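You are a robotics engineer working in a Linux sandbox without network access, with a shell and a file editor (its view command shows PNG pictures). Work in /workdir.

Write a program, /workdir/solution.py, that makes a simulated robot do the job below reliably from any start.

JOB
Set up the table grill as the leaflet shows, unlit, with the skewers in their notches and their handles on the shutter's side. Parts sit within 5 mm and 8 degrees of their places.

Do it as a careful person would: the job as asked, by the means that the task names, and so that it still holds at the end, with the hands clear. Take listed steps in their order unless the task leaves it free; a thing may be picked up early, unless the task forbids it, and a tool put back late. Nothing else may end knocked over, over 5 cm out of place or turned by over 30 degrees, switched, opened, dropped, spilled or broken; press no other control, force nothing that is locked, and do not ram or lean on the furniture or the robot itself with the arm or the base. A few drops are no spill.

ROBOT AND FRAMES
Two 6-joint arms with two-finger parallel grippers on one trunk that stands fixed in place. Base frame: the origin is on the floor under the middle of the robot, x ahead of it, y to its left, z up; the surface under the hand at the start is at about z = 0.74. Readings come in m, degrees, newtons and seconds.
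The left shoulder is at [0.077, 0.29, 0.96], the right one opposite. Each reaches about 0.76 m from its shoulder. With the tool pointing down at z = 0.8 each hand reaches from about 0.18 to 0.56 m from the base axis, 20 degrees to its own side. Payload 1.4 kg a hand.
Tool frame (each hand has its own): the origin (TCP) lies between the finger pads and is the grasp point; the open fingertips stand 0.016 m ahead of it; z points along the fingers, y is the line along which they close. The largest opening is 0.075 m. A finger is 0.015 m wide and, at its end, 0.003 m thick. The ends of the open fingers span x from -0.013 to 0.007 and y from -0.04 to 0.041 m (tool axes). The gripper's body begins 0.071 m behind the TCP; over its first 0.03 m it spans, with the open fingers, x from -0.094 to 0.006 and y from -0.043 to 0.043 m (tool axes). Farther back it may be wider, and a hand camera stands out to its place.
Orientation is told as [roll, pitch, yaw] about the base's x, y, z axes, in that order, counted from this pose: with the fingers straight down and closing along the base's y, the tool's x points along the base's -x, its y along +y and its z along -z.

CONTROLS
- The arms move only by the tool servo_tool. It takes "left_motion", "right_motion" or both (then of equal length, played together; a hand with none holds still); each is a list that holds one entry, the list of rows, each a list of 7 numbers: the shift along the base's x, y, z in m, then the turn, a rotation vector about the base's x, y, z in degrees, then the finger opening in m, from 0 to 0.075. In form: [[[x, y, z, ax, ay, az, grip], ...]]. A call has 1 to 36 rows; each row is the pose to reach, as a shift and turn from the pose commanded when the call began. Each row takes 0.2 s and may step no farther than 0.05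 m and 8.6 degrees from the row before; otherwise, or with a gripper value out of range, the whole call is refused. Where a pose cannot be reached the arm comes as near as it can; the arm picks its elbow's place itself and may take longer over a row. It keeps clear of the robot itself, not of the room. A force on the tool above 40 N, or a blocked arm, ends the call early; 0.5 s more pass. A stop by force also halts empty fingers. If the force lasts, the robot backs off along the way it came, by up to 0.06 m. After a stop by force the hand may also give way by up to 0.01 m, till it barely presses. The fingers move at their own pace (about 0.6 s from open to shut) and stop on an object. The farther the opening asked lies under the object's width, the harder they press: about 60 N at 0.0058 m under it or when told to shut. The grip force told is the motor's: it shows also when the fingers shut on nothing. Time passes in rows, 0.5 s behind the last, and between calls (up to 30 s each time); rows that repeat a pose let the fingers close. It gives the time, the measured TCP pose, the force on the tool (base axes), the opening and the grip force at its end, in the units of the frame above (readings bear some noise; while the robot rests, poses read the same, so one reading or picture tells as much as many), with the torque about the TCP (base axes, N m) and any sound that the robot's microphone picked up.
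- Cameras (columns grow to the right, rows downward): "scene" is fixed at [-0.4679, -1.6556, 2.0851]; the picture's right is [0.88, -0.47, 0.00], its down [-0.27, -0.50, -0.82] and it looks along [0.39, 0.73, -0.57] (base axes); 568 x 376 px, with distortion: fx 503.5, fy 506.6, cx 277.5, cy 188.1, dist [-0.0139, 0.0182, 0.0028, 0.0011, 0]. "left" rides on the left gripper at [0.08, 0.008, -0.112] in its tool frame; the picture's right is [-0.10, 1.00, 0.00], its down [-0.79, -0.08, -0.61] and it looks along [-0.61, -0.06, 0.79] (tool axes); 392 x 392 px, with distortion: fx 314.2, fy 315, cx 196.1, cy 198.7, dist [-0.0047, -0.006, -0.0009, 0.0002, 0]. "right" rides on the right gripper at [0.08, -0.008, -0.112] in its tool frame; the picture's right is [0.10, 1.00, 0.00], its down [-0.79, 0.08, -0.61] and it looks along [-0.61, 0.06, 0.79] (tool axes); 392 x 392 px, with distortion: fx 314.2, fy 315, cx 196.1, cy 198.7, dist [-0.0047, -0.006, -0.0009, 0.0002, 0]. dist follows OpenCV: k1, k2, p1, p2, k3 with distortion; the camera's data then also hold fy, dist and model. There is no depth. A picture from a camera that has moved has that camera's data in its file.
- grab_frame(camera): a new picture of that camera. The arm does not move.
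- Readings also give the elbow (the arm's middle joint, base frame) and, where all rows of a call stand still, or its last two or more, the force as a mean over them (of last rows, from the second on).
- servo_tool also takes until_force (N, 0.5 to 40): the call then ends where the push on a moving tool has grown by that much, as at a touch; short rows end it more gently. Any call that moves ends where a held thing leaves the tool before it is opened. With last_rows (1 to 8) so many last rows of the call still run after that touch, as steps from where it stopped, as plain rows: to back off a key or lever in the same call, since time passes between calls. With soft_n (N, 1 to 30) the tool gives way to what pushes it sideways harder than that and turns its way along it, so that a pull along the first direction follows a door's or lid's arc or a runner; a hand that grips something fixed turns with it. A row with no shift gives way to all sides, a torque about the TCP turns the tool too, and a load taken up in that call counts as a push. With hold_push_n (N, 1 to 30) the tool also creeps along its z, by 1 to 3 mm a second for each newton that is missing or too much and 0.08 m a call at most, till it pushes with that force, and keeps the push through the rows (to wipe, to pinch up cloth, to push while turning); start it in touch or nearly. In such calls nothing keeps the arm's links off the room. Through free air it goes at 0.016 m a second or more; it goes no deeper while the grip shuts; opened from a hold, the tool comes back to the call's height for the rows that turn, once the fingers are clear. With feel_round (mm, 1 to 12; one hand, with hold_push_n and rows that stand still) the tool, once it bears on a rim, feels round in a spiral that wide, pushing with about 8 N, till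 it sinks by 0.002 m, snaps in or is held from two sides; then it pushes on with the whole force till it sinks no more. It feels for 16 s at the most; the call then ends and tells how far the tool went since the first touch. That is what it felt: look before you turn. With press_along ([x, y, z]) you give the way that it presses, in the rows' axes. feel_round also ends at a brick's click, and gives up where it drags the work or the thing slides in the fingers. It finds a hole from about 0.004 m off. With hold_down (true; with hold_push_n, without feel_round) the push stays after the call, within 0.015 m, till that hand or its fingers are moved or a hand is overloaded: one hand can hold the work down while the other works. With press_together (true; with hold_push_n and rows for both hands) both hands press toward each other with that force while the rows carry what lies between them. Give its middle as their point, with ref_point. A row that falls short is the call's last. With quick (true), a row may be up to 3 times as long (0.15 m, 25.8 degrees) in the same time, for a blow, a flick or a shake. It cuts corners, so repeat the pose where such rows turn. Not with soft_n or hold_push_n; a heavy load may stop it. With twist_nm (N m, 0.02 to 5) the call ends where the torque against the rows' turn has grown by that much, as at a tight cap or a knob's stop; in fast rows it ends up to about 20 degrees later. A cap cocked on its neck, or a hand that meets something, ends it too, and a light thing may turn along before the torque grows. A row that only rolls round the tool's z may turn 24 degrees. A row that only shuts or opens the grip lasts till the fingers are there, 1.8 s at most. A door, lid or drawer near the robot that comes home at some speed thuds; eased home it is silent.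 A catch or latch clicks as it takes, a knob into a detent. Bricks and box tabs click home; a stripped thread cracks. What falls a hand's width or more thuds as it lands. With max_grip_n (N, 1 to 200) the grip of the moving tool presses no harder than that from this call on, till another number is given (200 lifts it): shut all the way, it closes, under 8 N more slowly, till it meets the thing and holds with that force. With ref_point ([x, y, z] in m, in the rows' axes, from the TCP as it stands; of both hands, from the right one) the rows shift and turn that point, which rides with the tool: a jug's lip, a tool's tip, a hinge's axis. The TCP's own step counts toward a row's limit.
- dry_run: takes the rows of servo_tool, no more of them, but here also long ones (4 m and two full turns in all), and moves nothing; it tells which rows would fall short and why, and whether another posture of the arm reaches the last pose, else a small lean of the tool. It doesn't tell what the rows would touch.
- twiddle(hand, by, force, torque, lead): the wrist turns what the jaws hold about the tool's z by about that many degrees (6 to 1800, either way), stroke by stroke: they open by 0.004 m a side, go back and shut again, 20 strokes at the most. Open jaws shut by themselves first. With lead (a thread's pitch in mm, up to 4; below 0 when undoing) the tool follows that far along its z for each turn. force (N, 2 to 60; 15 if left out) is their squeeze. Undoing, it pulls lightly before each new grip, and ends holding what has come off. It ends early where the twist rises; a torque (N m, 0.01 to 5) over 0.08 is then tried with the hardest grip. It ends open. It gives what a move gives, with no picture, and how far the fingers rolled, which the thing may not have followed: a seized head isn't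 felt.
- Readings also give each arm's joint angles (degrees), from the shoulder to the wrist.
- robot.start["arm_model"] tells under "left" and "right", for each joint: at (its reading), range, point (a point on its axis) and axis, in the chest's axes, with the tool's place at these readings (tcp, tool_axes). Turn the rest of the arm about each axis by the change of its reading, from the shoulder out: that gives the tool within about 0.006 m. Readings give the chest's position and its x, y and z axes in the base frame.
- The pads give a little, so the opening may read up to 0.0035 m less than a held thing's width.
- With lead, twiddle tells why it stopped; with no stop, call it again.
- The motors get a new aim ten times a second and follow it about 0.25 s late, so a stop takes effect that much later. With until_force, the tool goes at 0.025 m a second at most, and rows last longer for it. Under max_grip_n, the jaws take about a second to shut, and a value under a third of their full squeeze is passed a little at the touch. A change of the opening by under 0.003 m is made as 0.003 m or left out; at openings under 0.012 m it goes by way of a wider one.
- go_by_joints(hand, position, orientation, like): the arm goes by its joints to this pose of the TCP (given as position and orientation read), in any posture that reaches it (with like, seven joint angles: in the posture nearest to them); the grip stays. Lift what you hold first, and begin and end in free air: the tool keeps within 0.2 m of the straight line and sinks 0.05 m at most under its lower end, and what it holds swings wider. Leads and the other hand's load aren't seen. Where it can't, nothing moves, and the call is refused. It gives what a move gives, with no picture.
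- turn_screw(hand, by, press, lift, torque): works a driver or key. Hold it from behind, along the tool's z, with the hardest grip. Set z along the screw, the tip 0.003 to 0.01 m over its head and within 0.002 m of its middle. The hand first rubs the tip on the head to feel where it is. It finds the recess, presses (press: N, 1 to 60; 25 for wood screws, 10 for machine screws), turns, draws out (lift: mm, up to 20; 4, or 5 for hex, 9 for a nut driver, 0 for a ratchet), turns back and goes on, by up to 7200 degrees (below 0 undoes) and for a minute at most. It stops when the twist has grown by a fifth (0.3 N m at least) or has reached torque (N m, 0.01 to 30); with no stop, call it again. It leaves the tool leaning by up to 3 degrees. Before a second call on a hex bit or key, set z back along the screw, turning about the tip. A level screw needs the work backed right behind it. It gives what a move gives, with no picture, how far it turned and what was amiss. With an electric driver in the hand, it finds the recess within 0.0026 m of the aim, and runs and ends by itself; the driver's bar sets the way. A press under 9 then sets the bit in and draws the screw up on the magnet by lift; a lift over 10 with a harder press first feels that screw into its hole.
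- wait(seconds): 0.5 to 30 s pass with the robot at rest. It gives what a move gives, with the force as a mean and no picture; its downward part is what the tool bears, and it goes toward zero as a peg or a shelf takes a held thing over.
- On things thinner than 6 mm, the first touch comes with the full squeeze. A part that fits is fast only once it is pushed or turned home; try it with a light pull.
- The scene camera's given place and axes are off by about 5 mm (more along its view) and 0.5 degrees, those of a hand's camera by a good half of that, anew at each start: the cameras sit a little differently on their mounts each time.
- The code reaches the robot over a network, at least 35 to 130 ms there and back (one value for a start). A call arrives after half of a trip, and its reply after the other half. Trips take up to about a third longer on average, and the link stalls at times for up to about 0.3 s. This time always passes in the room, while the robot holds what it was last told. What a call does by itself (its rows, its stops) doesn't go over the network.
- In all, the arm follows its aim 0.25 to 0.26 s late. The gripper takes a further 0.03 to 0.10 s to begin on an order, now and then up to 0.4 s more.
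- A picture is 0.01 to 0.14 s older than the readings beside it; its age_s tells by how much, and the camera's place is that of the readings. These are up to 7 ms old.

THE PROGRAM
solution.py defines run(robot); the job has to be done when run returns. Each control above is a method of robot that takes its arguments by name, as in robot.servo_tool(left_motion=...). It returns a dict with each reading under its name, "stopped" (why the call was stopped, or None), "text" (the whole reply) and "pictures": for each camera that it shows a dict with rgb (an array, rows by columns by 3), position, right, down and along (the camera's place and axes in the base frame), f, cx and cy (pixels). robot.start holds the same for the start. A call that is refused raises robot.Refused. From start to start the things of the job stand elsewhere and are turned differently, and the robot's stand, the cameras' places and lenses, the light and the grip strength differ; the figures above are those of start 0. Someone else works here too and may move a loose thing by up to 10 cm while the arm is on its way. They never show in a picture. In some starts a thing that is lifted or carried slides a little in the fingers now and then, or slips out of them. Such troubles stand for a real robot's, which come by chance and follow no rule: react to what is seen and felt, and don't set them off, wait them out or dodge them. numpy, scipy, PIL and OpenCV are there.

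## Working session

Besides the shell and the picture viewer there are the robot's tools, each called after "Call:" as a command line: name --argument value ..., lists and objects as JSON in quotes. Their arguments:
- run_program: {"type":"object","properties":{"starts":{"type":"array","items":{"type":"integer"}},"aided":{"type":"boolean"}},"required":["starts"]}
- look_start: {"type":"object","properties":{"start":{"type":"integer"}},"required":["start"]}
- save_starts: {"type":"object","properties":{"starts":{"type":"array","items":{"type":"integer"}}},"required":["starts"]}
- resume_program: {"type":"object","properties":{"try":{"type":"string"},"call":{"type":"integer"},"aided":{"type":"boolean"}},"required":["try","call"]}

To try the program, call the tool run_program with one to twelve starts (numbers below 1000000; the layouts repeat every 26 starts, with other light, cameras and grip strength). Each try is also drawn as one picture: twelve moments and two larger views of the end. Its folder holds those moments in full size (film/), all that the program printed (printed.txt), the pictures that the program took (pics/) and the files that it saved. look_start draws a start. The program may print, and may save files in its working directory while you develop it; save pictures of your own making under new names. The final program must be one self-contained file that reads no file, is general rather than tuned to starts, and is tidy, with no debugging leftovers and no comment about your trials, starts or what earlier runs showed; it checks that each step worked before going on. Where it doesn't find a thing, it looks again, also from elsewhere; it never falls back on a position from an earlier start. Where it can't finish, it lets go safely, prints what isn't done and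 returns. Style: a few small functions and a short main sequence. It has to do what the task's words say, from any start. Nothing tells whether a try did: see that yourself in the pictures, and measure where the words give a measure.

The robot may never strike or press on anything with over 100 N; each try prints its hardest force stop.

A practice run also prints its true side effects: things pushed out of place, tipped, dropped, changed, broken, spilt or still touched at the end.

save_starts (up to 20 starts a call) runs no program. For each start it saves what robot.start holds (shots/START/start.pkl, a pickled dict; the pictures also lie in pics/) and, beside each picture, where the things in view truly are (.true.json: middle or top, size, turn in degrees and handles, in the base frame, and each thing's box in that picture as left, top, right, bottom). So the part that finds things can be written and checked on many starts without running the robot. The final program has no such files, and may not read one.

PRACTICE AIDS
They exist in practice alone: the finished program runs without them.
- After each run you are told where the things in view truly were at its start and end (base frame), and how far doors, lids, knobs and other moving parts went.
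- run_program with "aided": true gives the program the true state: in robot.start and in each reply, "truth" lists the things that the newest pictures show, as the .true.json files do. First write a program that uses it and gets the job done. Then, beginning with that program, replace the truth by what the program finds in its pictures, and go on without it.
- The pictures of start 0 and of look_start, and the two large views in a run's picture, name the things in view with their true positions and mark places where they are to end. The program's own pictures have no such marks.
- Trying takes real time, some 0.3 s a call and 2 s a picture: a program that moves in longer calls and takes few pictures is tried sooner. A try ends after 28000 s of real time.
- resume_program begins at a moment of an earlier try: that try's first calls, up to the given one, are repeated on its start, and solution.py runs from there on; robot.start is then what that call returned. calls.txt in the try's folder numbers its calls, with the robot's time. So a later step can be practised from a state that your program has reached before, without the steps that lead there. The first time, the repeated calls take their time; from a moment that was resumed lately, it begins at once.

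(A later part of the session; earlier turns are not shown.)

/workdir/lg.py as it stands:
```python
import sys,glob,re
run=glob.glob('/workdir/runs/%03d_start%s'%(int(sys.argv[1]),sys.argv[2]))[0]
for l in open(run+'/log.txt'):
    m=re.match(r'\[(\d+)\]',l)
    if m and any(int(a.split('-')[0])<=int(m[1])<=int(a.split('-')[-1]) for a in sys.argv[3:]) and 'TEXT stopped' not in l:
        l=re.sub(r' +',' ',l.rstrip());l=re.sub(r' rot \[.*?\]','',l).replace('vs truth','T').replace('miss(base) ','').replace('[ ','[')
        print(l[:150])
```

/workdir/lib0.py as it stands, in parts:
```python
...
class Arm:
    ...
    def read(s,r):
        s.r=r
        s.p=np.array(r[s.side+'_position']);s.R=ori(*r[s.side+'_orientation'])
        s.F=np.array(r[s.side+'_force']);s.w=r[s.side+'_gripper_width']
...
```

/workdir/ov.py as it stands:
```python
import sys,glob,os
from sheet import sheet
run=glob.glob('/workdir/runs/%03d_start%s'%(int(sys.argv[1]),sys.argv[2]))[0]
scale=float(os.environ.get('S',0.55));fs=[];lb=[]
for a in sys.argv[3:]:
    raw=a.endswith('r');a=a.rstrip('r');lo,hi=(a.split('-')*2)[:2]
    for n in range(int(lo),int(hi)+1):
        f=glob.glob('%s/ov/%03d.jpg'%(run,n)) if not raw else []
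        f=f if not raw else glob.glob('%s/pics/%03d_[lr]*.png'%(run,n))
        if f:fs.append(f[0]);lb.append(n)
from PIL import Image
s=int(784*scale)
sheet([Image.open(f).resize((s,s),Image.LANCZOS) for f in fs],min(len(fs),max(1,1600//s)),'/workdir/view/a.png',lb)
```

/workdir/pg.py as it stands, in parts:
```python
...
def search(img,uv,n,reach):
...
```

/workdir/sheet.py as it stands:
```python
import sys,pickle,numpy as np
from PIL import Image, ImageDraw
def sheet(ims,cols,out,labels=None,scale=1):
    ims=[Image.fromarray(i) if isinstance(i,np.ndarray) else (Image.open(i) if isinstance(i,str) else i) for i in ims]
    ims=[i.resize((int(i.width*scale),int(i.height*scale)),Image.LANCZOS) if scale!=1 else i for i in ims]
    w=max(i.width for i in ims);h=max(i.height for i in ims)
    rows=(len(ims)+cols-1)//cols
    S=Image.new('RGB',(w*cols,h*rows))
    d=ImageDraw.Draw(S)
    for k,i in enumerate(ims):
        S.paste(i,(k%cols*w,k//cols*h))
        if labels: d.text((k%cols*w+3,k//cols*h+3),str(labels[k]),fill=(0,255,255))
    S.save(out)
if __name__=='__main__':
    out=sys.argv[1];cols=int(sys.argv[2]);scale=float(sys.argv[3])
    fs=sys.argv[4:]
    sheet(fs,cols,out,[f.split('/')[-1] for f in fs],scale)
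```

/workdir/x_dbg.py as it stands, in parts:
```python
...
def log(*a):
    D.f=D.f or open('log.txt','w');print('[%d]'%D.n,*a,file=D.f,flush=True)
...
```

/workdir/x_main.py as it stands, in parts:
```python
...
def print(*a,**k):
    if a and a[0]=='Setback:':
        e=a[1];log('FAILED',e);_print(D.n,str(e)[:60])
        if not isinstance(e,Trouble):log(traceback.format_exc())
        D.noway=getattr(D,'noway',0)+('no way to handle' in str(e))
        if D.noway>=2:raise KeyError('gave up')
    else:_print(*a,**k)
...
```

Call:
run_program --starts '[79,89,81,83,87,91]' --aided true

```text
start 79: the program ran to its end; ended at 977 s after 522 calls; force stops 0; side effects: none; picture: runs/023_start79/film.png
truly, at the start (base frame, m): ash pan middle [0.637, -0.213, 0.752], turned 83.0 degrees; fire grate middle [0.342, -0.168, 0.752], turned -90.0 degrees; fire grate middle [0.458, -0.154, 0.752], turned -89.0 degrees; charcoal stick middle [0.342, -0.283, 0.751], turned 22.0 degrees; charcoal stick middle [0.525, -0.266, 0.751], turned -133.0 degrees; charcoal stick middle [0.403, 0.168, 0.751], turned -94.0 degrees; charcoal stick middle [0.403, -0.038, 0.751], turned -89.0 degrees; vent shutter middle [0.289, 0.315, 0.766], turned -92.0 degrees; skewer rail middle [0.3, 0.1, 0.752], turned -90.0 degrees; skewer rail middle [0.344, 0.05, 0.752], turned 82.0 degrees; chicken skewer middle [0.664, 0.452, 0.75], turned 169.0 degrees; leek skewer middle [0.37, 0.341, 0.754], turned -171.0 degrees; chicken skewer middle [0.484, 0.337, 0.754], turned -159.0 degrees; leek skewer middle [0.57, 0.366, 0.754], turned 0.0 degrees; chicken skewer middle [0.634, 0.073, 0.75], turned 11.0 degrees; shutter holder middle [0.289, 0.315, 0.748], turned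 -92.0 degrees
truly, at the end (base frame, m): fire grate middle [0.501, 0.095, 0.798], turned -75.0 degrees; charcoal stick middle [0.551, -0.011, 0.803], turned -74.0 degrees; charcoal stick middle [0.523, 0.096, 0.803], turned -76.0 degrees; vent shutter middle [0.448, 0.02, 0.779], turned -75.0 degrees; skewer rail middle [0.557, 0.047, 0.839], turned -75.0 degrees; skewer rail middle [0.474, 0.025, 0.839], turned 105.0 degrees; chicken skewer middle [0.52, -0.053, 0.846], turned -75.0 degrees; leek skewer middle [0.511, -0.01, 0.846], turned -75.0 degrees; chicken skewer middle [0.477, 0.118, 0.846], turned -75.0 degrees; leek skewer middle [0.488, 0.075, 0.846], turned -75.0 degrees; chicken skewer middle [0.499, 0.033, 0.846], turned -75.0 degrees; drilled slat middle [0.306, -0.429, 0.75], turned 0.0 degrees; drilled slat middle [0.362, -0.429, 0.75], turned 0.0 degrees; drilled slat middle [0.418, -0.429, 0.75], turned 0.0 degrees; skewer platter middle [0.474, 0.365, 0.744], turned -90.0 degrees; drilled slat middle [0.474, -0.429, 0.75], turned 0.0 degrees
The grill is set up.
left 0 carries 17
14 seen; char 1.8 5/0, grat 3.5

start 89: the program ran to its end; ended at 1347 s after 641 calls; force stops 0; side effects: none; picture: runs/023_start89/film.png
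truly, at the start (base frame, m): ash pan middle [0.614, -0.226, 0.752], turned -89.0 degrees; fire grate middle [0.324, -0.175, 0.752], turned -90.0 degrees; fire grate middle [0.453, -0.167, 0.752], turned -89.0 degrees; charcoal stick middle [0.333, -0.302, 0.751], turned -18.0 degrees; charcoal stick middle [0.452, -0.297, 0.751], turned -4.0 degrees; charcoal stick middle [0.388, 0.069, 0.751], turned -90.0 degrees; charcoal stick middle [0.658, -0.016, 0.751], turned 159.0 degrees; vent shutter middle [0.307, 0.322, 0.766], turned -92.0 degrees; skewer rail middle [0.298, 0.049, 0.752], turned -80.0 degrees; skewer rail middle [0.346, 0.062, 0.752], turned -90.0 degrees; chicken skewer middle [0.387, 0.335, 0.754], turned 1.0 degrees; leek skewer middle [0.74, 0.358, 0.75], turned 70.0 degrees; chicken skewer middle [0.435, 0.336, 0.754], turned 1.0 degrees; leek skewer middle [0.641, 0.139, 0.75], turned -169.0 degrees; chicken skewer middle [0.483, 0.337, 0.754], turned 1.0 degrees; shutter holder middle [0.307, 0.322, 0.748], turned -92.0 degrees
truly, at the end (base frame, m): fire grate middle [0.473, 0.121, 0.798], turned -78.0 degrees; fire grate middle [0.497, 0.008, 0.798], turned -78.0 degrees; charcoal stick middle [0.451, 0.115, 0.803], turned -76.0 degrees; charcoal stick middle [0.518, 0.014, 0.803], turned 101.0 degrees; charcoal stick middle [0.498, 0.125, 0.803], turned -77.0 degrees; charcoal stick middle [0.658, -0.016, 0.751], turned 159.0 degrees; vent shutter middle [0.416, 0.05, 0.779], turned -78.0 degrees; skewer rail middle [0.298, 0.049, 0.752], turned -80.0 degrees; skewer rail middle [0.346, 0.062, 0.752], turned -90.0 degrees; chicken skewer middle [0.387, 0.335, 0.754], turned 1.0 degrees; leek skewer middle [0.74, 0.358, 0.75],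 turned 70.0 degrees; chicken skewer middle [0.435, 0.336, 0.754], turned 1.0 degrees; leek skewer middle [0.641, 0.139, 0.75], turned -169.0 degrees; chicken skewer middle [0.483, 0.337, 0.754], turned 1.0 degrees; shutter holder middle [0.307, 0.322, 0.748], turned -93.0 degrees; drilled slat middle [0.306, -0.429, 0.75], turned 0.0 degrees
152 stopped in row 5 (left hand): the held thing left the tool; 
307 stopped in row 5 (left hand): the held thing left the tool; 
373 the charcoal is not where it was
409 the charcoal is not where it was
447 the charcoal is not where it was
485 the charcoal is not where it was
521 the charcoal is not where it was
557 the charcoal is not where it was
595 the charcoal is not where it was
631 the charcoal is not where it was
Not in place: charcoal, rail, rail, chicken, leek, chicken, leek, chicken
left 8 carries 18
15 seen; char 152.5 57/0, char 3.3, chic 209.9 79/0, chic 213.0 79/0, chic 217.6 79/0, grat 3.1, leek 209.3 89/0, leek 390.8 -32/0, rail 128.9 -12/0, rail 167.6

start 81: the program ran to its end; ended at 984 s after 519 calls; force stops 0; side effects: none; picture: runs/023_start81/film.png
truly, at the start (base frame, m): ash pan middle [0.648, -0.189, 0.752], turned 94.0 degrees; fire grate middle [0.352, -0.282, 0.752], turned -86.0 degrees; fire grate middle [0.487, -0.269, 0.752], turned -83.0 degrees; charcoal stick middle [0.307, -0.376, 0.751], turned 8.0 degrees; charcoal stick middle [0.451, -0.373, 0.751], turned 5.0 degrees; charcoal stick middle [0.391, 0.041, 0.751], turned 98.0 degrees; charcoal stick middle [0.268, -0.165, 0.751], turned -94.0 degrees; vent shutter middle [0.302, 0.227, 0.766], turned -85.0 degrees; skewer rail middle [0.31, 0.018, 0.752], turned -91.0 degrees; skewer rail middle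 [0.34, -0.013, 0.752], turned -90.0 degrees; chicken skewer middle [0.383, 0.244, 0.754], turned 1.0 degrees; leek skewer middle [0.527, 0.248, 0.754], turned 1.0 degrees; chicken skewer middle [0.432, 0.22, 0.754], turned 1.0 degrees; leek skewer middle [0.672, 0.098, 0.75], turned 176.0 degrees; chicken skewer middle [0.479, 0.246, 0.754], turned 1.0 degrees; shutter holder middle [0.302, 0.227, 0.748], turned -85.0 degrees
truly, at the end (base frame, m): fire grate middle [0.518, 0.018, 0.798], turned -90.0 degrees; fire grate middle [0.517, -0.094, 0.798], turned -90.0 degrees; charcoal stick middle [0.541, 0.017, 0.803], turned -90.0 degrees; charcoal stick middle [0.541, -0.094, 0.803], turned 89.0 degrees; charcoal stick middle [0.491, -0.089, 0.803], turned 90.0 degrees; vent shutter middle [0.447, -0.038, 0.779], turned -90.0 degrees; skewer rail middle [0.56, -0.037, 0.839], turned -90.0 degrees; skewer rail middle [0.473, -0.037, 0.839], turned 90.0 degrees; chicken skewer middle [0.499, 0.051, 0.846], turned -90.0 degrees; leek skewer middle [0.499, 0.007, 0.846], turned -90.0 degrees; chicken skewer middle [0.502, -0.124, 0.846], turned -90.0 degrees; leek skewer middle [0.5, -0.082, 0.846], turned -90.0 degrees; chicken skewer middle [0.5, -0.038, 0.846], turned -90.0 degrees; drilled slat middle [0.306, -0.529, 0.75], turned 0.0 degrees; skewer platter middle [0.479, 0.245, 0.744], turned -89.0 degrees; drilled slat middle [0.362, -0.529, 0.75], turned 0.0 degrees
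259 no way to handle the charcoal
The grill is set up.
left 0 carries 17
14 seen; char 5.4, chic 0.2 0/48

start 83: the program ran to its end; ended at 1877 s after 960 calls; force stops 0; side effects: none; picture: runs/023_start83/film.png
truly, at the start (base frame, m): ash pan middle [0.592, -0.139, 0.752], turned -95.0 degrees; fire grate middle [0.34, -0.117, 0.752], turned 171.0 degrees; fire grate middle [0.468, -0.114, 0.752], turned -89.0 degrees; charcoal stick middle [0.306, -0.226, 0.751], turned 150.0 degrees; charcoal stick middle [0.453, -0.223, 0.751], turned -170.0 degrees; charcoal stick middle [0.648, 0.174, 0.751], turned -23.0 degrees; charcoal stick middle [0.405, 0.141, 0.751], turned -93.0 degrees; vent shutter middle [0.308, 0.372, 0.766], turned -92.0 degrees; skewer rail middle [0.308, 0.095, 0.752], turned -86.0 degrees; skewer rail middle [0.354, 0.09, 0.752], turned -92.0 degrees; chicken skewer middle [0.388, 0.387, 0.754], turned 6.0 degrees; leek skewer middle [0.531, 0.402, 0.754], turned 6.0 degrees; chicken skewer middle [0.435, 0.392, 0.754], turned 6.0 degrees; leek skewer middle [0.665, 0.414, 0.75], turned 91.0 degrees; chicken skewer middle [0.483, 0.397, 0.754], turned 6.0 degrees; shutter holder middle [0.308, 0.372, 0.748], turned -92.0 degrees
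truly, at the end (base frame, m): ash pan middle [0.516, 0.112, 0.772], turned 90.0 degrees; fire grate middle [0.517, 0.171, 0.798], turned 90.0 degrees; fire grate middle [0.518, 0.057, 0.798], turned -90.0 degrees; charcoal stick middle [0.492, 0.169, 0.803], turned 92.0 degrees; charcoal stick middle [0.541, 0.059, 0.803], turned -87.0 degrees; charcoal stick middle [0.492, 0.056, 0.803], turned -89.0 degrees; charcoal stick middle [0.542, 0.168, 0.803], turned -89.0 degrees; vent shutter middle [0.446, 0.112, 0.779], turned -90.0 degrees; skewer rail middle [0.56, 0.113, 0.839], turned 90.0 degrees; skewer rail middle [0.474, 0.112, 0.839], turned 90.0 degrees; chicken skewer middle [0.499, 0.201, 0.846], turned -89.0 degrees; leek skewer middle [0.502, 0.156, 0.846], turned -90.0 degrees; chicken skewer middle [0.455, 0.255, 0.753], turned 55.0 degrees; leek skewer middle [0.501, 0.068, 0.846], turned -90.0 degrees; chicken skewer middle [0.5, 0.113, 0.846], turned -90.0 degrees; drilled slat middle [0.306, -0.379, 0.75], turned 0.0 degrees
72 stopped in row 9 (right hand): the held thing left the tool;
479 stopped in row 19 (left hand): the held thing left the tool;
647 the chicken was not gripped well
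691 the chicken was not gripped well
729 the chicken was not gripped well
781 the chicken was not gripped well
825 the chicken was not gripped well
867 the chicken was not gripped well
908 the chicken is not where it was
950 the chicken is not where it was
Not in place: chicken
left 1 carries 29
15 seen; chic 116.6 -35/90

start 87: the program ran to its end; ended at 1063 s after 553 calls; force stops 0; side effects: none; picture: runs/023_start87/film.png
truly, at the start (base frame, m): ash pan middle [0.654, -0.219, 0.752], turned 89.0 degrees; fire grate middle [0.322, -0.274, 0.752], turned -98.0 degrees; fire grate middle [0.514, -0.27, 0.752], turned -91.0 degrees; charcoal stick middle [0.346, -0.385, 0.751], turned -13.0 degrees; charcoal stick middle [0.689, -0.384, 0.751], turned 36.0 degrees; charcoal stick middle [0.347, -0.024, 0.751], turned 97.0 degrees; charcoal stick middle [0.386, -0.152, 0.751], turned 77.0 degrees; vent shutter middle [0.29, 0.208, 0.766], turned -98.0 degrees; skewer rail middle [0.295, -0.027, 0.752], turned -90.0 degrees; skewer rail middle [0.263, 0.01, 0.752], turned 90.0 degrees; chicken skewer middle [0.39, 0.225, 0.754], turned 0.0 degrees; leek skewer middle [0.534, 0.225, 0.754], turned 0.0 degrees; chicken skewer middle [0.687, 0.297, 0.75], turned 170.0 degrees; leek skewer middle [0.65, 0.082, 0.75], turned -28.0 degrees; chicken skewer middle [0.486, 0.225, 0.754], turned 0.0 degrees; shutter holder middle [0.29, 0.208, 0.748], turned -98.0 degrees
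truly, at the end (base frame, m): fire grate middle [0.517, 0.017, 0.798], turned -90.0 degrees; fire grate middle [0.517, -0.094, 0.798], turned -90.0 degrees; charcoal stick middle [0.492, 0.018, 0.803], turned -90.0 degrees; charcoal stick middle [0.49, -0.094, 0.803], turned 86.0 degrees; charcoal stick middle [0.537, 0.017, 0.803], turned 93.0 degrees; charcoal stick middle [0.541, -0.092, 0.803], turned 95.0 degrees; vent shutter middle [0.446, -0.038, 0.779], turned 90.0 degrees; skewer rail middle [0.473, -0.037, 0.839], turned -90.0 degrees; skewer rail middle [0.56, -0.037, 0.839], turned -90.0 degrees; chicken skewer middle [0.5, -0.038, 0.846], turned -90.0 degrees; leek skewer middle [0.501, 0.007, 0.846], turned -90.0 degrees; chicken skewer middle [0.5, -0.126, 0.846], turned -90.0 degrees; leek skewer middle [0.499, -0.081, 0.846], turned -90.0 degrees; chicken skewer middle [0.5, 0.05, 0.846], turned -90.0 degrees; shutter holder middle [0.289, 0.209, 0.748], turned -99.0 degrees; drilled slat middle [0.306, -0.529, 0.75], turned 0.0 degrees
240 the charcoal is not where it was
The grill is set up.
left 0 carries 18
15 seen; char 2.3 5/0

start 91: the program ran to its end; ended at 1537 s after 807 calls; force stops 0; side effects: none; picture: runs/023_start91/film.png
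truly, at the start (base frame, m): ash pan middle [0.687, -0.237, 0.752], turned 84.0 degrees; fire grate middle [0.4, -0.219, 0.752], turned -4.0 degrees; fire grate middle [0.574, -0.196, 0.752], turned 89.0 degrees; charcoal stick middle [0.362, -0.325, 0.751], turned 1.0 degrees; charcoal stick middle [0.534, -0.321, 0.751], turned -95.0 degrees; charcoal stick middle [0.441, 0.099, 0.751], turned -93.0 degrees; charcoal stick middle [0.454, -0.095, 0.751], turned 89.0 degrees; vent shutter middle [0.358, 0.3, 0.766], turned -85.0 degrees; skewer rail middle [0.351, 0.003, 0.752], turned -81.0 degrees; skewer rail middle [0.403, 0.053, 0.752], turned -89.0 degrees; chicken skewer middle [0.435, 0.316, 0.754], turned -1.0 degrees; leek skewer middle [0.579, 0.313, 0.754], turned -1.0 degrees; chicken skewer middle [0.483, 0.315, 0.754], turned -1.0 degrees; leek skewer middle [0.627, 0.312, 0.754], turned -1.0 degrees; chicken skewer middle [0.714, 0.244, 0.75], turned 164.0 degrees; shutter holder middle [0.358, 0.3, 0.748], turned -85.0 degrees
truly, at the end (base frame, m): ash pan middle [0.565, 0.013, 0.772], turned 91.0 degrees; fire grate middle [0.567, 0.069, 0.798], turned 90.0 degrees; fire grate middle [0.567, -0.043, 0.798], turned 90.0 degrees; charcoal stick middle [0.544, 0.066, 0.803], turned -89.0 degrees; charcoal stick middle [0.544, -0.043, 0.803], turned -88.0 degrees; charcoal stick middle [0.589, -0.045, 0.803], turned -84.0 degrees; charcoal stick middle [0.59, 0.067, 0.803], turned 88.0 degrees; vent shutter middle [0.497, 0.012, 0.779], turned -90.0 degrees; skewer rail middle [0.523, 0.012, 0.839], turned 90.0 degrees; skewer rail middle [0.61, 0.012, 0.839], turned -90.0 degrees; chicken skewer middle [0.549, 0.012, 0.846], turned -90.0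 degrees; leek skewer middle [0.549, 0.057, 0.846], turned -90.0 degrees; chicken skewer middle [0.548, 0.101, 0.846], turned -90.0 degrees; leek skewer middle [0.551, -0.031, 0.846], turned -90.0 degrees; chicken skewer middle [0.549, -0.076, 0.846], turned -90.0 degrees; shutter holder middle [0.358, 0.3, 0.748], turned -85.0 degrees
290 the charcoal is not where it was
343 the charcoal is not where it was
393 the charcoal is not where it was
446 the charcoal is not where it was
688 the leek is not where it was
The grill is set up.
left 0 carries 23
15 seen; char 2.0 6/0, char 3.6
```

```bash
cd /workdir; python lg.py 23 89 355-375; echo ------; python lg.py 23 91 270-292
```

```text
[355] move [-0.2 0.3 0.2] F [-1.2 0.4 0.1]
[356] loc l charcoal 1.00 13 moved (-0.1 -0.0 -0.0|0.0 0.1 0.0) T [-0.1 0.2 -1.1] tilt 5
[356] loc l grill 0.93 170 moved (0.4 -0.0 0.1|-0.1 -0.1 -0.0) T [-12.5 -2.2 -0. ]
[356] bottom charcoal [-1. 1. 0.1] top 0.4
[357] move [-1.1 -0.1 -0.3] F [-1.7 0.8 0.6]
[357] nudged [-0.2 -1.2 -0.2]
[358] move [-0.4 -0. -0.7] F [-2.8 1.6 0.1]
[358] nudged [-0.1 -0.4 -0.9]
[358] before release TRUE [-0.7 1.5 3.2] yaw 0 tilt 5
[359] grip 28.2 -> 27.8
[360] opened TRUE [0.5 2.2 0.2] yaw 2 tilt 0
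[361] grip 28.2 -> 27.8
[362] move [0.6 -1. -2.3] F [-0.1 0.7 -0.9]
[363] grip 75.0 -> 75.1
[364] go l [-34.3 52.5 52.7 80.6 -4.1 64. ] miss [0.1 -0.3 0.2 -0.5 0.5 0. ] 0.1s
[365] loc l grill 0.90*/0.91 351 moved (-2.4 -0.7 0.1|-0.2 0.3 0.0) T [-12.4 -2. -0. ]
[365] inspect charcoal 0.90 (-0.5 1.9 -0.1|1.2 0.2 1.4)
[366] go l [-37.6 37.3 79.1 58.9 -19.5 18.8] miss [0.1 0.5 -0.3 0.9 0.4 0.3] 0.1s
[367] loc l grill 0.91*/0.90 400 moved (0.4 2.0 1.0|0.5 0.0 -0.1) T [-12.2 -1.8 -0. ]
[367] inspect charcoal 0.85 (-1.6 1.5 0.3|-2.8 -0.1 1.6)
[367] inspected charcoal 0.85/0.87 err [-2.3 -0.3 0. ] tilt 0 TRUE [0.5 2.2 0.2] yaw 2 tilt 0
[367] PLACED charcoal (-1.8 1.9 0.3|-2.8 -0.1 1.5) True
[367] CHECKPOINT 8 cpu 175 wall 1099
[367] cheapest 0.0 0.0s
[367] cheapest 0.0 0.0s
[367] cheapest 8.2 0.4s
[367] cheapest 1.6 0.1s
[367] hardship [5. 5. 8.2 5. ] 0
[367] cheapest inf 4.4s
[367] cheapest 8.8 0.4s
[367] cheapest 16.4 7.6s
[369] go r [22.8 59.1 40.7 49.4 2.2 63.4] miss [0. -1.5 2.8 -1.6 -0.3 0.2] 0.1s
[370] loc r charcoal 1.00 57 moved (-0.2 0.7 -0.3|-0.0 0.2 -1.9) T [0.8 1.4 0.4] tilt 0
[371] grip 32.0 -> 32.7
[372] go r [21.8 57.7 63.8 20.2 -7.4 48.6] miss [-0. -0.1 0.7 -0.1 0.5 0.4] 0.1s
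[373] loc r charcoal 0.00 0 moved (0.0 0.0 0.0|-0.0 -0.0 0.0) T [0.8 1.4 0.4] tilt 0
[373] FAILED the charcoal is not where it was
[374] move [-0.5 -0.1 -0.6] F [4.2 2.1 -0.1]
[375] go r [37.5 45.9 55. 61.8 -3.7 19.7] miss [-0.2 0.4 -1.4 0.2 -0.9 -0.1] 0.3s
------
[270] move [-0.8 1.1 -0.6] F [-1.4 -0.2 0. ]
[271] loc l charcoal 0.00 0 moved (0.0 0.0 0.0|0.0 -0.0 0.0) T [-3.1 -1.1 -0.8] tilt 4
[271] loc l grill 0.89 185 moved (-0.3 -0.1 -1.1|-0.1 0.1 0.1) T [-2.3 10.1 -0. ]
[271] bottom charcoal [-1.9 -0.7 0.5] top 0.6
[272] move [-0.4 -0.6 -0. ] F [-5. 1.8 0.2]
[272] nudged [0.6 -0.5 0.5]
[272] before release TRUE [1. 1.1 2.2] yaw 2 tilt 4
[273] grip 27.6 -> 27.2
[274] opened TRUE [1. 5.1 0.2] yaw 1 tilt 0
[275] grip 27.6 -> 27.2
[276] move [0.1 -0.6 -1. ] F [-2.3 1.2 -0.9]
[277] grip 75.0 -> 75.1
[278] go l [-26. 47.7 57.9 56.2 10.7 73.6] miss [-0.1 0.2 -0.7 0.6 0.4 -0.1] 0.1s
[279] loc l grill 0.93 408 moved (-1.3 0.4 0.4|0.0 0.1 0.0) T [-2.3 10.1 -0. ]
[279] inspect charcoal 0.90 (1.6 6.2 -0.0|-3.3 0.1 0.2)
[280] go l [-18.3 48.6 57.2 52.9 6. -60.4] miss [-0.1 1.4 -3.5 2.5 -0.1 0.6] 0.1s
[281] loc l grill 0.86*/0.86 342 moved (-0.6 0.1 -0.7|-0.1 -0.0 0.0) T [-2.3 10.1 -0. ]
[281] inspect charcoal 0.90 (0.3 4.4 0.1|2.0 -0.4 0.6)
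[282] go l [-34.1 46.1 45.1 72.9 -9.5 -103.3] miss [0.1 0.3 0.2 -0.1 0.5 -0. ] 0.1s
[283] loc l grill 0.93 472 moved (-0.7 1.0 0.0|0.1 0.1 0.0) T [-2.3 10.2 -0. ]
[283] inspect charcoal 0.76 (-0.7 4.8 -0.4|-4.3 -0.6 -0.3)
[283] inspected charcoal 0.76/0.74/0.79 err [-1.7 0.6 -0.6] tilt 0 TRUE [1. 5.1 0.2] yaw 1 tilt 0
[283] PLACED charcoal (-0.7 4.7 -0.4|-4.3 -0.6 -0.3) False
[283] CHECKPOINT 9 cpu 115 wall 821
[283] cheapest 0.0 0.0s
[283] cheapest 6.7 0.3s
[283] hardship [5. 6.7] 0
[283] cheapest inf 4.0s
[283] cheapest 6.6 0.0s
[283] cheapest 9.4 2.6s
[284] go l [-22.3 50.9 47.4 69.4 -2.6 -85.8] miss [-0. -0.8 1.1 -0.5 -0.6 -0.9] 0.1s
[285] loc l grill 0.92 350 moved (1.7 -1.2 -0.3|-0.1 -0.1 -0.1) T [-2.3 10.1 -0. ]
[285] loc l charcoal 0.86 65 moved (-0.1 -0.6 -0.1|-1.8 -0.3 0.0) T [-1.9 0.4 -0.7] tilt 0
[286] grip 30.0 -> 29.9
[287] go l [-15.8 64.2 37.6 67.8 42.5 73.9] miss [-0.2 -0.6 1.3 -0.8 -0.4 -0.4] 0.1s
[288] loc l grill 0.88*/0.88 307 moved (0.6 1.1 1.4|0.1 -0.2 0.1) T [-2.2 10.1 -0. ]
[288] loc l charcoal 0.79 15 moved (0.1 0.1 0.2|0.1 -0.2 -0.1) T [-1.8 0.4 -0.5] tilt 0
[289] move [1.4 -0.2 1.6] F [-0.3 0.3 0.7]
[290] loc l grill 0.69/0.87* 223 moved (3.5 -1.9 -0.6|-0.2 -0.0 -0.2) T [-4. 6.6 -0.2]
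[290] loc l charcoal 0.00 5 moved (-0.0 -0.0 0.0|-0.0 -0.0 0.0) T [-1.8 0.4 -0.5] tilt 0
[290] FAILED the charcoal is not where it was
[291] move [1.2 -1.6 0.5] F [-6.3 0.1 -1. ]
[292] go l [-30.1 47.3 49.4 61. 2.3 -29.3] miss [-0.1 -0.5 1.5 -0.9 0.3 0.5] 0.1s
```

```bash
cd /workdir; python lg.py 23 83 455-482; echo; python lg.py 23 83 625-650
```

```text
[455] move [-0.6 0.5 -0.2] F [2.8 -0.2 -3.3]
[456] loc l rail 0.81*/0.81/0.81 140 moved (-0.0 0.1 0.1|0.2 0.1 0.1) T [1.9 0.4 1.8] tilt 14
[456] loc l grill 0.81*/0.86 286 moved (2.5 0.4 0.6|0.1 -0.2 -0.2) T [7.9 -3.8 -0. ]
[457] move [-1.8 -0.2 2.7] F [1. 0.7 -2.6]
[458] move [-0.1 -0.2 -0.1] F [-2.2 0.3 -4. ]
[460] move [5.2 -0.4 1.1] F [-4.4 0.5 -3.8]
[460] inside [0.2 6.2 1. ] top 2.0
[461] move [0.5 0.4 0.8] F [-6.5 0.9 -3.4]
[462] loc l rail 0.86*/0.87 139 moved (0.0 0.1 -0.0|0.1 0.1 -0.0) T [-1.3 1. 1.4] tilt 1
[462] loc l grill 0.90 120 moved (-0.7 0.6 0.4|-0.0 0.0 0.2) T [7.9 -3.8 -0. ]
[462] bottom rail [0.2 1. -0. ] top 1.0
[462] before release TRUE [1. 0.6 2.4] yaw 0 tilt 1
[463] grip 20.4 -> 20.9
[464] move [6.9 -4.4 1.8] F [-0.1 -0.5 -1.2]
[465] grip 75.0 -> 74.9
[466] go l [-9.9 44.1 60.6 80.5 15.3 -111.3] miss [0.1 -0.8 1.1 -0.8 -0.1 0. ] 0.1s
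[467] loc l grill 0.92 213 moved (2.3 -1.1 0.7|-0.0 -0.2 -0.1) T [7.9 -3.8 -0. ]
[467] inspect rail 0.84 (-0.1 -2.6 -0.2|-8.0 0.2 -0.1)
[468] go l [-20.3 43.6 65.9 54.4 -5.7 -19.1] miss [-0.1 -0.2 0. 0.5 -0. -0.6] 0.1s
[469] loc l grill 0.88 157 moved (0.7 -0.3 -0.1|0.0 0.0 -0.2) T [7.9 -3.8 -0. ]
[469] inspect rail 0.70 (0.4 0.5 0.2|-0.6 -0.0 -0.1)
[469] inspected rail 0.70/0.70/0.71 err [-0.7 0.1 -0.2] tilt 0 TRUE [1. 0.6 0.4] yaw 0 tilt 0
[469] PLACED rail (0.4 0.5 0.2|-0.6 -0.0 -0.1) True
[469] CHECKPOINT 5 cpu 166 wall 1298
[469] cheapest 0.1 0.2s
[469] cheapest 0.1 0.0s
[470] grip 44.0 -> 43.9
[471] go l [16.9 35.6 93.9 50.6 -9. -77.7] miss [-0.1 0.6 -0.8 0.5 -0.2 0.3] 0.3s
[472] loc l chicken 0.83*/0.85 161 moved (-0.1 2.3 0.1|-0.0 -0.1 2.7) T [-4.5 0.6 0.2] tilt 0
[472] loc l platter 0.92 162 moved (-4.1 -4.4 0.7|-0.1 0.4 -0.3) T [-6.3 -0.9 -0. ] tilt 0
[472] loc l chicken 0.82*/0.83 150 moved (-0.4 1.5 0.5|0.1 -0.3 2.5) T [-3.3 -0.5 0.6] tilt 0
[472] loc l chicken 0.75*/0.76 138 moved (-2.8 0.7 -0.0|-0.0 -0.0 2.1) T [-3.6 1. 0.3] tilt 0
[472] loc l leek 0.86*/0.85 167 moved (-0.9 1.0 0.3|-0.0 -0.1 2.2) T [-3.5 0.5 0.5] tilt 0
[473] move [-1.6 -1.1 0.4] F [-0.2 -0.3 0.7]
[474] loc l chicken 0.83*/0.83 167 moved (1.7 0.4 0.2|-0.1 -0.0 0.3) T [-5. 0.3 0.4] tilt 0
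[475] move [-0.3 -0. 0.4] F [-1. -0.2 1.3]
[476] move [0.4 0.4 1.1] F [0.2 0.3 1.5]
[477] grip 0.0 -> 25.4
[478] move [-0.4 -0.5 -3.4] F [-0.1 -0.3 -1.6]
[478] cheapest 0.0 0.1s
[479] STOPPED stopped in row 19 (left hand): the held thing left the tool; the commanded pose is now the measured one
[479] TROUBLE in go : stopped in row 19 (left hand): the held thing left the tool; the commanded pose is now the measured one
[479] FAILED stopped in row 19 (left hand): the held thing left the tool; the commanded pose is now the measured one
[481] grip 8.0 -> 7.9
[482] go l [-18.3 44.3 58. 73.2 7. -60.9] miss [0.1 0.1 -0. 0. 0. 0. ] 0.1s

[625] loc l leek 0.80/0.89*/0.92 147 moved (-2.1 -0.1 -1.5|-1.3 0.5 -0.3) T [-0.3 -0.6 0.9] tilt 6
[625] loc l grill 0.80 134 moved (0.2 -0.3 -0.3|0.0 -0.0 0.1) T [8.5 -4.4 -0.1]
[626] move [-0.1 0.4 -0.6] F [-0.7 0.7 0.8]
[627] move [-0.9 -0.8 0.2] F [0.6 -0.4 0.5]
[628] move [0.4 0.2 1. ] F [-3.4 1.4 -0.2]
[629] loc l leek 0.87*/0.86 144 moved (-0.5 0.0 0.3|0.3 0.8 0.1) T [-1.3 -0.8 2.5] tilt 5
[629] loc l grill 0.91 140 moved (0.1 0.4 -0.5|0.0 -0.2 -0.1) T [8.5 -4.4 -0.1]
[629] bottom leek [0.2 -0.4 1.8] top 3.0
[629] before release TRUE [1. 0.9 -0.1] yaw 0 tilt 5
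[630] grip 36.9 -> 36.5
[631] move [1. -1. 0.3] F [-4.3 1.4 -0.5]
[632] grip 75.0 -> 74.9
[633] go l [-12.1 45.7 61.5 73.7 17.4 -89.9] miss [-0.1 0.7 -1.2 0.9 -0.4 0.3] 0.1s
[634] loc l grill 0.79*/0.81 264 moved (1.1 -0.1 0.5|0.0 -0.1 -0.1) T [8.5 -4.4 -0.1]
[634] inspect leek 0.88 (0.8 -1.2 0.0|-0.5 -0.0 0.0)
[635] go l [-24.8 42.2 68.5 55. 28.9 62.2] miss [0. 0.2 -0.9 1. -0.3 -0.6] 0.3s
[636] loc l grill 0.89 142 moved (3.3 -1.2 -0.9|-0.2 -0.4 -0.2) T [8.5 -4.4 -0.1]
[636] inspect leek 0.84 (0.6 -1.2 0.5|-0.4 -0.0 0.1)
[636] inspected leek 0.84/0.86 err [-0.2 -0.2 0.6] tilt 0 TRUE [1. 0.9 -0.1] yaw 0 tilt 0
[636] PLACED leek (0.6 -1.3 0.5|-0.4 -0.0 0.1) True
[636] CHECKPOINT 1 cpu 209 wall 1712
[636] cheapest 4.8 2.2s
[636] cheapest 4.8 0.0s
[637] grip 40.4 -> 42.0
[638] go l [-1.4 27.5 109.8 24.3 0.1 -3.1] miss [0. -0.4 0.1 0.1 0.3 0.6] 4.2s
[639] loc l chicken 0.64*/0.69 175 moved (3.5 -9.5 -0.2|-0.1 0.1 2.1) T [-2.5 5.9 -2.1] tilt 90
[639] loc l platter 0.74/0.86* 148 moved (3.9 3.8 0.4|0.2 -0.0 -0.0) T [-0.5 4.2 1.3] tilt 0
[639] cheapest inf 2.4s
[639] cheapest 5.9 0.7s
[639] cheapest 9.8 0.6s
[640] grip 36.0 -> 37.9
[641] go l [8.7 31.8 103.7 34.7 19.5 -9. ] miss [-0.2 -0. -0.2 -0.2 -0.8 -0.2] 0.1s
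[642] loc l chicken 0.69*/0.70 191 moved (-0.9 -1.3 -0.2|-0.0 -0.1 -0.0) T [-1.2 5. -2.2] tilt 90
[642] loc l platter 0.95 125 moved (-0.6 -0.9 -0.3|-0.0 0.0 -0.1) T [-0.5 3.4 1.2] tilt 0
[643] move [-0.7 1.1 0.2] F [1.2 0. 0.3]
[644] loc l chicken 0.65*/0.63 190 moved (1.1 -0.7 0.0|-0.1 0.1 -0.2) T [-0.4 6.3 -2.2] tilt 90
[645] move [-0.7 -0.8 -0.8] F [-2.9 -0.6 0.7]
[646] move [-0.2 0.5 0.5] F [-2.3 1.5 0.8]
[647] grip 0.0 -> 19.7
[647] FAILED the chicken was not gripped well
[648] grip 27.7 -> 27.6
[649] move [0.3 -0.3 -2.3] F [2.9 0.7 -0.8]
[650] go l [-20.8 38.8 66.8 66.8 -0.6 11.5] miss [0.2 0.2 -1. 0.7 0.4 0.1] 0.7s
```

```bash
cd /workdir; S=0.5 python ov.py 23 89 370 373 373r; cp view/a.png view/b.png;  S=0.5 python ov.py 23 91 285 288 290; python lg.py 23 81 225-262 | grep -v "move \[" | cut -c1-140
```

```text
[225] grip 40.0 -> 39.8
[227] go r [37. 44.8 78.2 51.8 -18. -63.2] miss [0.1 -0. -0.1 0.6 0.3 0.2] 0.4s
[228] loc r charcoal 1.00 53 moved (-4.6 -1.2 -0.0|0.0 -0.1 -1.8) T [2.2 -0.3 0.5] tilt 0
[228] loc r platter 0.62*/0.67 135 moved (-0.0 -0.0 0.0|-0.0 -0.0 -0.0) T
[228] loc r rail 0.72*/0.72 189 moved (-2.0 0.3 -0.0|-0.3 0.1 -0.0) T [1.5 -0.1 0.1] tilt 0
[228] loc r rail 0.77*/0.76 213 moved (-1.0 -0.4 -0.3|-0.2 -0.2 0.1) T [2.1 -0.9 0.1] tilt 0
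[228] loc r chicken 0.89*/0.90 179 moved (-4.1 3.1 -0.4|0.0 0.1 0.6) T [4.2 -0.8 0.1] tilt 0
[228] loc r holder 0.88*/0.89 118 moved (0.6 -0.1 -0.5|-0.0 -0.1 -0.0) T [0.7 -1.9 -0.2] tilt 0
[230] loc r charcoal 1.00 51 moved (-0.3 0.0 0.0|0.0 -0.0 0.1) T [2.1 -0.8 0.5] tilt 0
[233] grip 0.0 -> 21.3
[234] cheapest 1.5 0.0s
[235] go r [19.6 57.8 41.4 82.1 -20.3 -71. ] miss [-0.1 -0.4 0.1 0.1 0. 0.4] 1.5s
[236] loc r charcoal 1.00 19 moved (-0.1 -0.6 0.6|0.7 1.4 0.8) T [3.1 2. 1.6] tilt 4
[236] loc r grill 0.94 302 moved (-0.0 0.6 0.9|0.0 -0.1 0.1) T [13.5 8.7 0. ]
[236] cheapest 3.4 0.1s
[236] release (-0.0 -0.0 6.0|-0.0 -0.0 -0.0) opening 27
[237] go r [20.6 52. 51.9 74.4 -17.7 -69.4] miss [-0.1 0.3 0.5 -0.1 -0.5 -0.6] 0.1s
[239] loc r charcoal 1.00 20 moved (-0.0 -0.1 -0.1|0.1 -0.5 0.1) T [2.5 -0.7 -0.1] tilt 1
[239] loc r grill 0.93 224 moved (-0.1 -1.0 -0.8|0.0 -0.1 0.1) T [13.3 8.7 -0. ]
[243] loc r charcoal 0.00 9 moved (0.0 0.0 0.0|-0.0 -0.0 0.0) T [5. 1.7 0.5] tilt 1
[243] loc r grill 0.87 135 moved (0.6 0.7 0.3|0.0 0.1 -0.1) T [13.4 8.6 0. ]
[243] bottom charcoal [0.1 -0.4 -0.4] top -0.2
[243] before release TRUE [-5. -1.9 5.2] yaw 0 tilt 1
[244] grip 26.8 -> 27.3
[245] opened TRUE [-5. -1.9 0.2] yaw 0 tilt 0
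[246] grip 26.8 -> 27.3
[248] grip 75.0 -> 74.9
[249] go r [29. 40.8 70.9 60.3 1.1 -77.2] miss [-0.2 -0. -0.1 0.1 -0.9 0.1] 0.1s
[250] loc r grill 0.94 370 moved (1.3 -0.1 0.0|-0.0 -0.2 -0.1) T [13.4 8.7 0. ]
[250] inspect charcoal 0.90 (-2.5 0.1 0.0|-1.1 0.0 -1.8)
[251] go r [19.6 46.4 59.6 66.5 -0.8 66.1] miss [-0.1 1. -2.3 1.7 -0.1 -0.8] 0.1s
[252] loc r grill 0.88*/0.88 367 moved (1.3 0.3 -0.6|0.1 -0.1 -0.1) T [13.4 8.6 -0. ]
[252] inspect charcoal 0.81 (-3.2 -0.9 0.0|-1.9 -0.1 -1.0)
[253] go r [5.5 31.4 77. 69.6 -21.1 62.1] miss [-0. -0.4 1.1 -1. 0.3 0.5] 0.1s
[254] loc r grill 0.85*/0.84 403 moved (-0.4 -0.3 0.1|0.1 0.0 0.1) T [13.4 8.6 -0. ]
[254] inspect charcoal 0.79 (-3.3 -0.4 0.2|-0.0 -0.2 -0.6)
[254] inspected charcoal 0.79/0.80/0.85 err [0.9 1.1 0.1] tilt 0 TRUE [-5. -1.9 0.2] yaw 0 tilt 0
[254] PLACED charcoal (-3.3 -0.5 0.3|-0.0 -0.2 -0.6) False
[254] CHECKPOINT 8 cpu 87 wall 695
[254] cheapest 0.0 0.0s
[254] cheapest 0.0 0.0s
[254] cheapest 0.0 0.1s
[254] cheapest 7.5 0.5s
[254] hardship [5. 5. 5. 7.5] 0
[254] cheapest inf 5.4s
[254] cheapest 9.0 1.2s
[254] cheapest 9.8 0.5s
[255] go r [15.7 46.5 54.3 78.1 -7.5 72.7] miss [-0.1 -0.2 -0.4 0.7 -0.7 -0.4] 0.1s
[256] loc r grill 0.81*/0.81 421 moved (0.5 0.1 -0.4|0.0 -0.0 -0.0) T [13.4 8.6 -0. ]
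[256] loc r charcoal 0.84 67 moved (0.2 -1.3 -0.2|2.5 0.1 0.1) T [1.1 -0.6 -0.2] tilt 0
[257] grip 30.0 -> 29.9
[258] go r [15.1 55.4 53.6 69.8 -40.3 -71.3] miss [-0.1 0.9 -2.3 1.7 0.4 0.6] 0.1s
[259] loc r grill 0.94 321 moved (1.7 0.7 0.1|-0.0 -0.1 -0.0) T [13.4 8.5 -0. ]
[259] loc r charcoal 0.96 24 moved (0.1 0.1 0.2|1.6 -0.2 -0.0) T [1.1 -0.8 0. ] tilt 0
[259] cheapest inf 4.7s
[259] TROUBLE in cheapest : no way to handle the charcoal
[259] FAILED no way to handle the charcoal
[261] go r [24.9 48.1 50.8 71.9 -7.6 15.4] miss [0.2 -0.1 0.1 -0.2 -0.1 -0.4] 0.1s
[262] loc r grill 0.88*/0.88 675 moved (-1.3 -0.8 -0.2|0.0 0.0 0.1) T [13.4 8.5 0. ]
```

View /workdir/view/b.png

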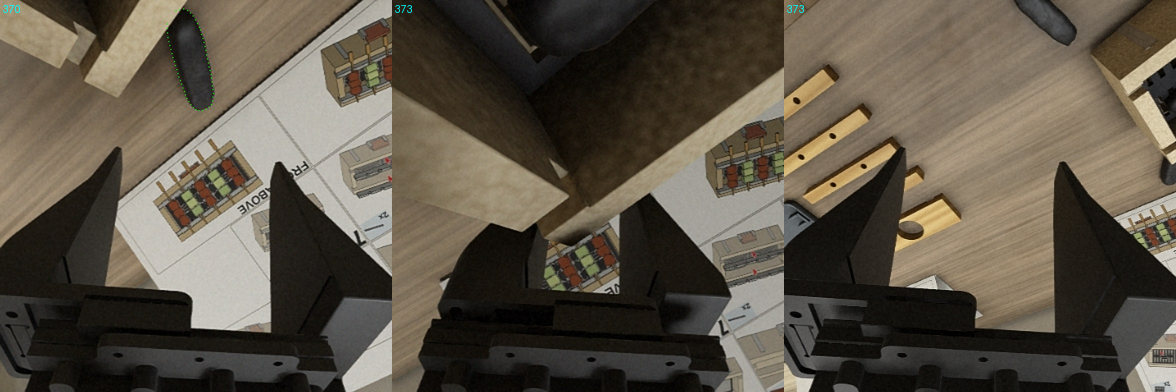

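View /workdir/view/a.png

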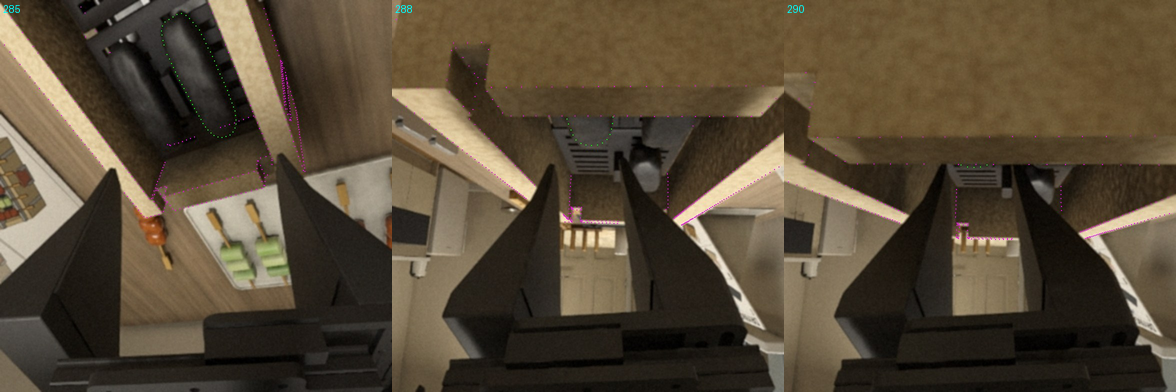

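```bash
cd /workdir; cat > st1.py <<'E'
import glob,re,sys,numpy as np
np.set_printoptions(precision=1,suppress=True,linewidth=200)
rows={}
for f in sorted(sum((glob.glob('runs/%03d_*/log.txt'%int(r)) for r in sys.argv[1:]),[])):
    L=open(f).read().split('\n');pre=None
    for l in L:
        m=re.search(r'before release TRUE \[(.*?)\] yaw (\S+) tilt (\S+)',l)
        if m:pre=np.r_[np.fromstring(m[1],sep=' '),float(m[2]),float(m[3])]
        m=re.search(r'inspected (\w+) (\S+) err \[(.*?)\] tilt \S+ TRUE \[(.*?)\] yaw (\S+) tilt (\S+)',l)
        if m and pre is not None:
            rows.setdefault(m[1],[]).append((f.split('/')[1],l.split(']')[0][1:],np.r_[np.fromstring(m[3],sep=' '),np.fromstring(m[4],sep=' '),float(m[5]),float(m[6]),pre]))
for k,r in rows.items():
    A=np.array([x[2] for x in r]);ok=np.linalg.norm(A[:,3:6],axis=1)<15
    print(k,len(A),'| est err mean',A[ok,:3].mean(0),'sd',A[ok,:3].std(0),'| true mean',A[ok,3:7].mean(0),'sd',A[ok,3:7].std(0),'| pre mean',A[ok,8:12].mean(0),'sd',A[ok,8:12].std(0))
    for n,c,a in r:
        if np.linalg.norm(a[3:6])>4 or abs(a[6])>6 or a[7]>5:print('     ',n,c,'err',a[:3],'true',a[3:8],'pre',a[8:])
E
python st1.py 19 22 23
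```

```text
shutter 30 | est err mean [-0.4  0.2  0.1] sd [0.7 1.1 0.7] | true mean [ 0.6  0.9 -0.1 -0. ] sd [0.6 0.6 0.  0.3] | pre mean [-0.2 -4.1 19.7 -0.4] sd [0.7 0.8 1.4 0.5]
pan 27 | est err mean [-0.3  0.1  0.1] sd [1.1 1.  0.6] | true mean [ 0.1  0.2 -0.5  0.1] sd [1.2 1.4 0.  0.3] | pre mean [0.  0.3 4.5 0.1] sd [1.2 1.2 3.8 0.3]
grate 56 | est err mean [-0.3  0.1  0. ] sd [0.5 0.6 0.3] | true mean [ 0.1  0.6  0.1 -0. ] sd [1.7 1.1 0.4 0.2] | pre mean [ 0.1  0.4  3.1 -0. ] sd [1.7 1.  1.7 0.2]
      019_start35 131 err [-1.2 -0.1  0.9] true [4.  1.6 0.  0.  0. ] pre [3.  0.6 3.  0.  1. ]
      022_start61 139 err [-0.1  0.3  0.3] true [-3.   0.6  3.  -1.   3. ] pre [-3.   0.6  5.  -1.   1. ]
charcoal 94 | est err mean [-0.3  0.1 -0.1] sd [1.4 1.1 0.3] | true mean [0.3 0.8 0.2 0.9] sd [2.1 2.  0.1 2.2] | pre mean [ 0.4 -0.   4.6  0.1] sd [1.9 1.5 3.1 1. ]
      019_start33 267 err [ 6.8  1.  -0.2] true [-4.   0.1  0.2  3.   0. ] pre [-3.   0.1  4.2  1.   5. ]
      019_start36 256 err [-2.1 -0.2  0. ] true [ 3.  -3.   0.2  0.   0. ] pre [ 3.   0.   4.2  0.  15. ]
      019_start42 209 err [0.9 0.6 0.4] true [ 4.   5.1  0.2 12.   0. ] pre [ 0.  -1.9  9.2  0.  31. ]
      019_start44 218 err [-2.1 -4.5 -0.1] true [3.  6.  0.2 2.  0. ] pre [ 3.   0.   6.2  1.  19. ]
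      019_start47 360 err [-1.4 -0.4 -1.1] true [  1.    0.    1.2  -1.  103. ] pre [ 0.   0.   4.2  0.  95. ]
      022_start53 253 err [-1.   0.6 -0.2] true [2.3 3.5 0.2 2.  0. ] pre [ 2.3 -1.6  5.2  0.  12. ]
      022_start60 312 err [-4.8  1.8 -0.2] true [ 8.1 -1.8  0.2  1.   0. ] pre [ 9.3  2.  15.2  1.   5. ]
      022_start61 316 err [-2.   0.8 -0.1] true [3.  3.1 0.2 0.  0. ] pre [ 1.   1.1  6.2 -1.   3. ]
      022_start67 256 err [-3.2  2.6 -1. ] true [  4.   -4.6   1.2  -1.  103. ] pre [ 3.6 -2.4  1.2 -1.  99. ]
      022_start69 259 err [-1.4 -0.6  0.2] true [-0.   4.   0.2  7.   0. ] pre [1.  1.  6.2 0.  2. ]
      022_start74 350 err [ 1.5 -0.7  0. ] true [-6.5  2.5  0.2  2.   0. ] pre [-4.4  1.8 14.2  0.   1. ]
      023_start81 254 err [0.9 1.1 0.1] true [-5.  -1.9  0.2  0.   0. ] pre [-5.  -1.9  5.2  0.   1. ]
      023_start81 268 err [1.  1.5 0.2] true [-5.  -1.9  0.2  0.   0. ] pre [-5.  -1.9  5.2  0.   1. ]
      023_start83 381 err [-0.7 -0.3  0.2] true [ 5.  -0.9  0.2  2.   0. ] pre [ 3.   1.1  4.2  3.  15. ]
      023_start91 283 err [-1.7  0.6 -0.6] true [1.  5.1 0.2 1.  0. ] pre [1.  1.1 2.2 2.  4. ]
      023_start91 301 err [-0.9  0.4 -0.7] true [1.  5.1 0.2 1.  0. ] pre [1.  1.1 2.2 2.  4. ]
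      023_start91 354 err [-1.1 -0.1 -0.4] true [1.  5.1 0.2 1.  0. ] pre [1.  1.1 2.2 2.  4. ]
      023_start91 404 err [-1.7  0.2 -0.5] true [1.  5.1 0.2 1.  0. ] pre [1.  1.1 2.2 2.  4. ]
      023_start91 457 err [-1.   0.2 -0.7] true [1.  5.1 0.2 1.  0. ] pre [1.  1.1 2.2 2.  4. ]
rail 27 | est err mean [-0.  -0.2 -0.2] sd [0.9 0.6 0.3] | true mean [0.9 0.5 0.4 0. ] sd [1.3 0.6 0.  0. ] | pre mean [0.8 0.2 4.3 0. ] sd [1.8 0.9 1.9 0. ]
chicken 40 | est err mean [-0.1 -0.   0.2] sd [0.6 0.6 0.5] | true mean [ 0.5 -0.2  0.8  0. ] sd [0.9 2.  2.7 0.7] | pre mean [ 0.3 -0.1  2.6  0.1] sd [0.8 1.8 2.9 0.3]
      019_start36 425 err [-0.3 -0.4 -0.1] true [ 0.   4.5 -0.1  0.   0. ] pre [ 0.   4.5 -0.1  0.   2. ]
      019_start36 462 err [-0.4 -0.6  0.1] true [ 0.   6.5  5.9  0.  11. ] pre [ 1.   6.5  6.9  0.  11. ]
      019_start36 489 err [-0.4 -0.8  0.5] true [ 0.  -0.5 11.9  0.  11. ] pre [ 0.  -0.5 11.9  0.  11. ]
      019_start47 451 err [-0.2  0.5  2.2] true [ 0.  -2.5 11.9  0.  11. ] pre [ 0.  -2.5 11.9  0.  11. ]
      022_start60 448 err [-0.2  0.5 -0. ] true [-0.6 -5.1  0.1  0.   0. ] pre [ 0.5 -3.1  3.1  0.   5. ]
      023_start81 429 err [-0.2  0.4  0.2] true [-0.  -0.1  0.1  0.  48. ] pre [-1.  -0.1  0.1  0.  11. ]
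leek 24 | est err mean [-0.1 -0.3  0.3] sd [0.5 0.6 0.5] | true mean [ 0.5  0.5 -0.1  0. ] sd [0.9 1.4 0.  0.4] | pre mean [0.5 0.6 1.6 0.1] sd [0.9 1.1 1.4 0.3]
```

```bash
cd /workdir; grep -n "tilt 4[0-9]\|END" runs/023_start81/log.txt | head -30 | cut -c1-150
```

```text
690:[429]   inspected chicken 0.66/0.66/0.79 err [-0.2  0.4  0.2] tilt 48 TRUE [-0.  -0.1  0.1] yaw 0 tilt 48
825:[519] END pan [-1.  -2.4 -0.5] yaw 0 tilt 0
826:[519] END grate [0.  1.6 0. ] yaw 0 tilt 0
827:[519] END grate [-0.   0.6  0. ] yaw 0 tilt 0
828:[519] END charcoal [1.  1.1 0.2] yaw 0 tilt 0
829:[519] END charcoal [-0.   1.1  0.2] yaw -1 tilt 0
830:[519] END charcoal [-5.  -1.9  0.2] yaw 0 tilt 0
831:[519] END shutter [-0.   0.8 -0.1] yaw 0 tilt 0
832:[519] END rail [-1.   0.6  0.4] yaw 0 tilt 0
833:[519] END rail [-1.  -0.4  0.4] yaw 0 tilt 0
834:[519] END chicken [-1.  -1.1  0.1] yaw 0 tilt 0
835:[519] END leek [-1.  -1.1 -0.1] yaw 0 tilt 0
836:[519] END chicken [-2.   1.9  0.1] yaw 0 tilt 0
837:[519] END leek [ 0.  -0.1 -0.1] yaw 0 tilt 0
838:[519] END chicken [-0.  -0.1  0.1] yaw 0 tilt 48
```

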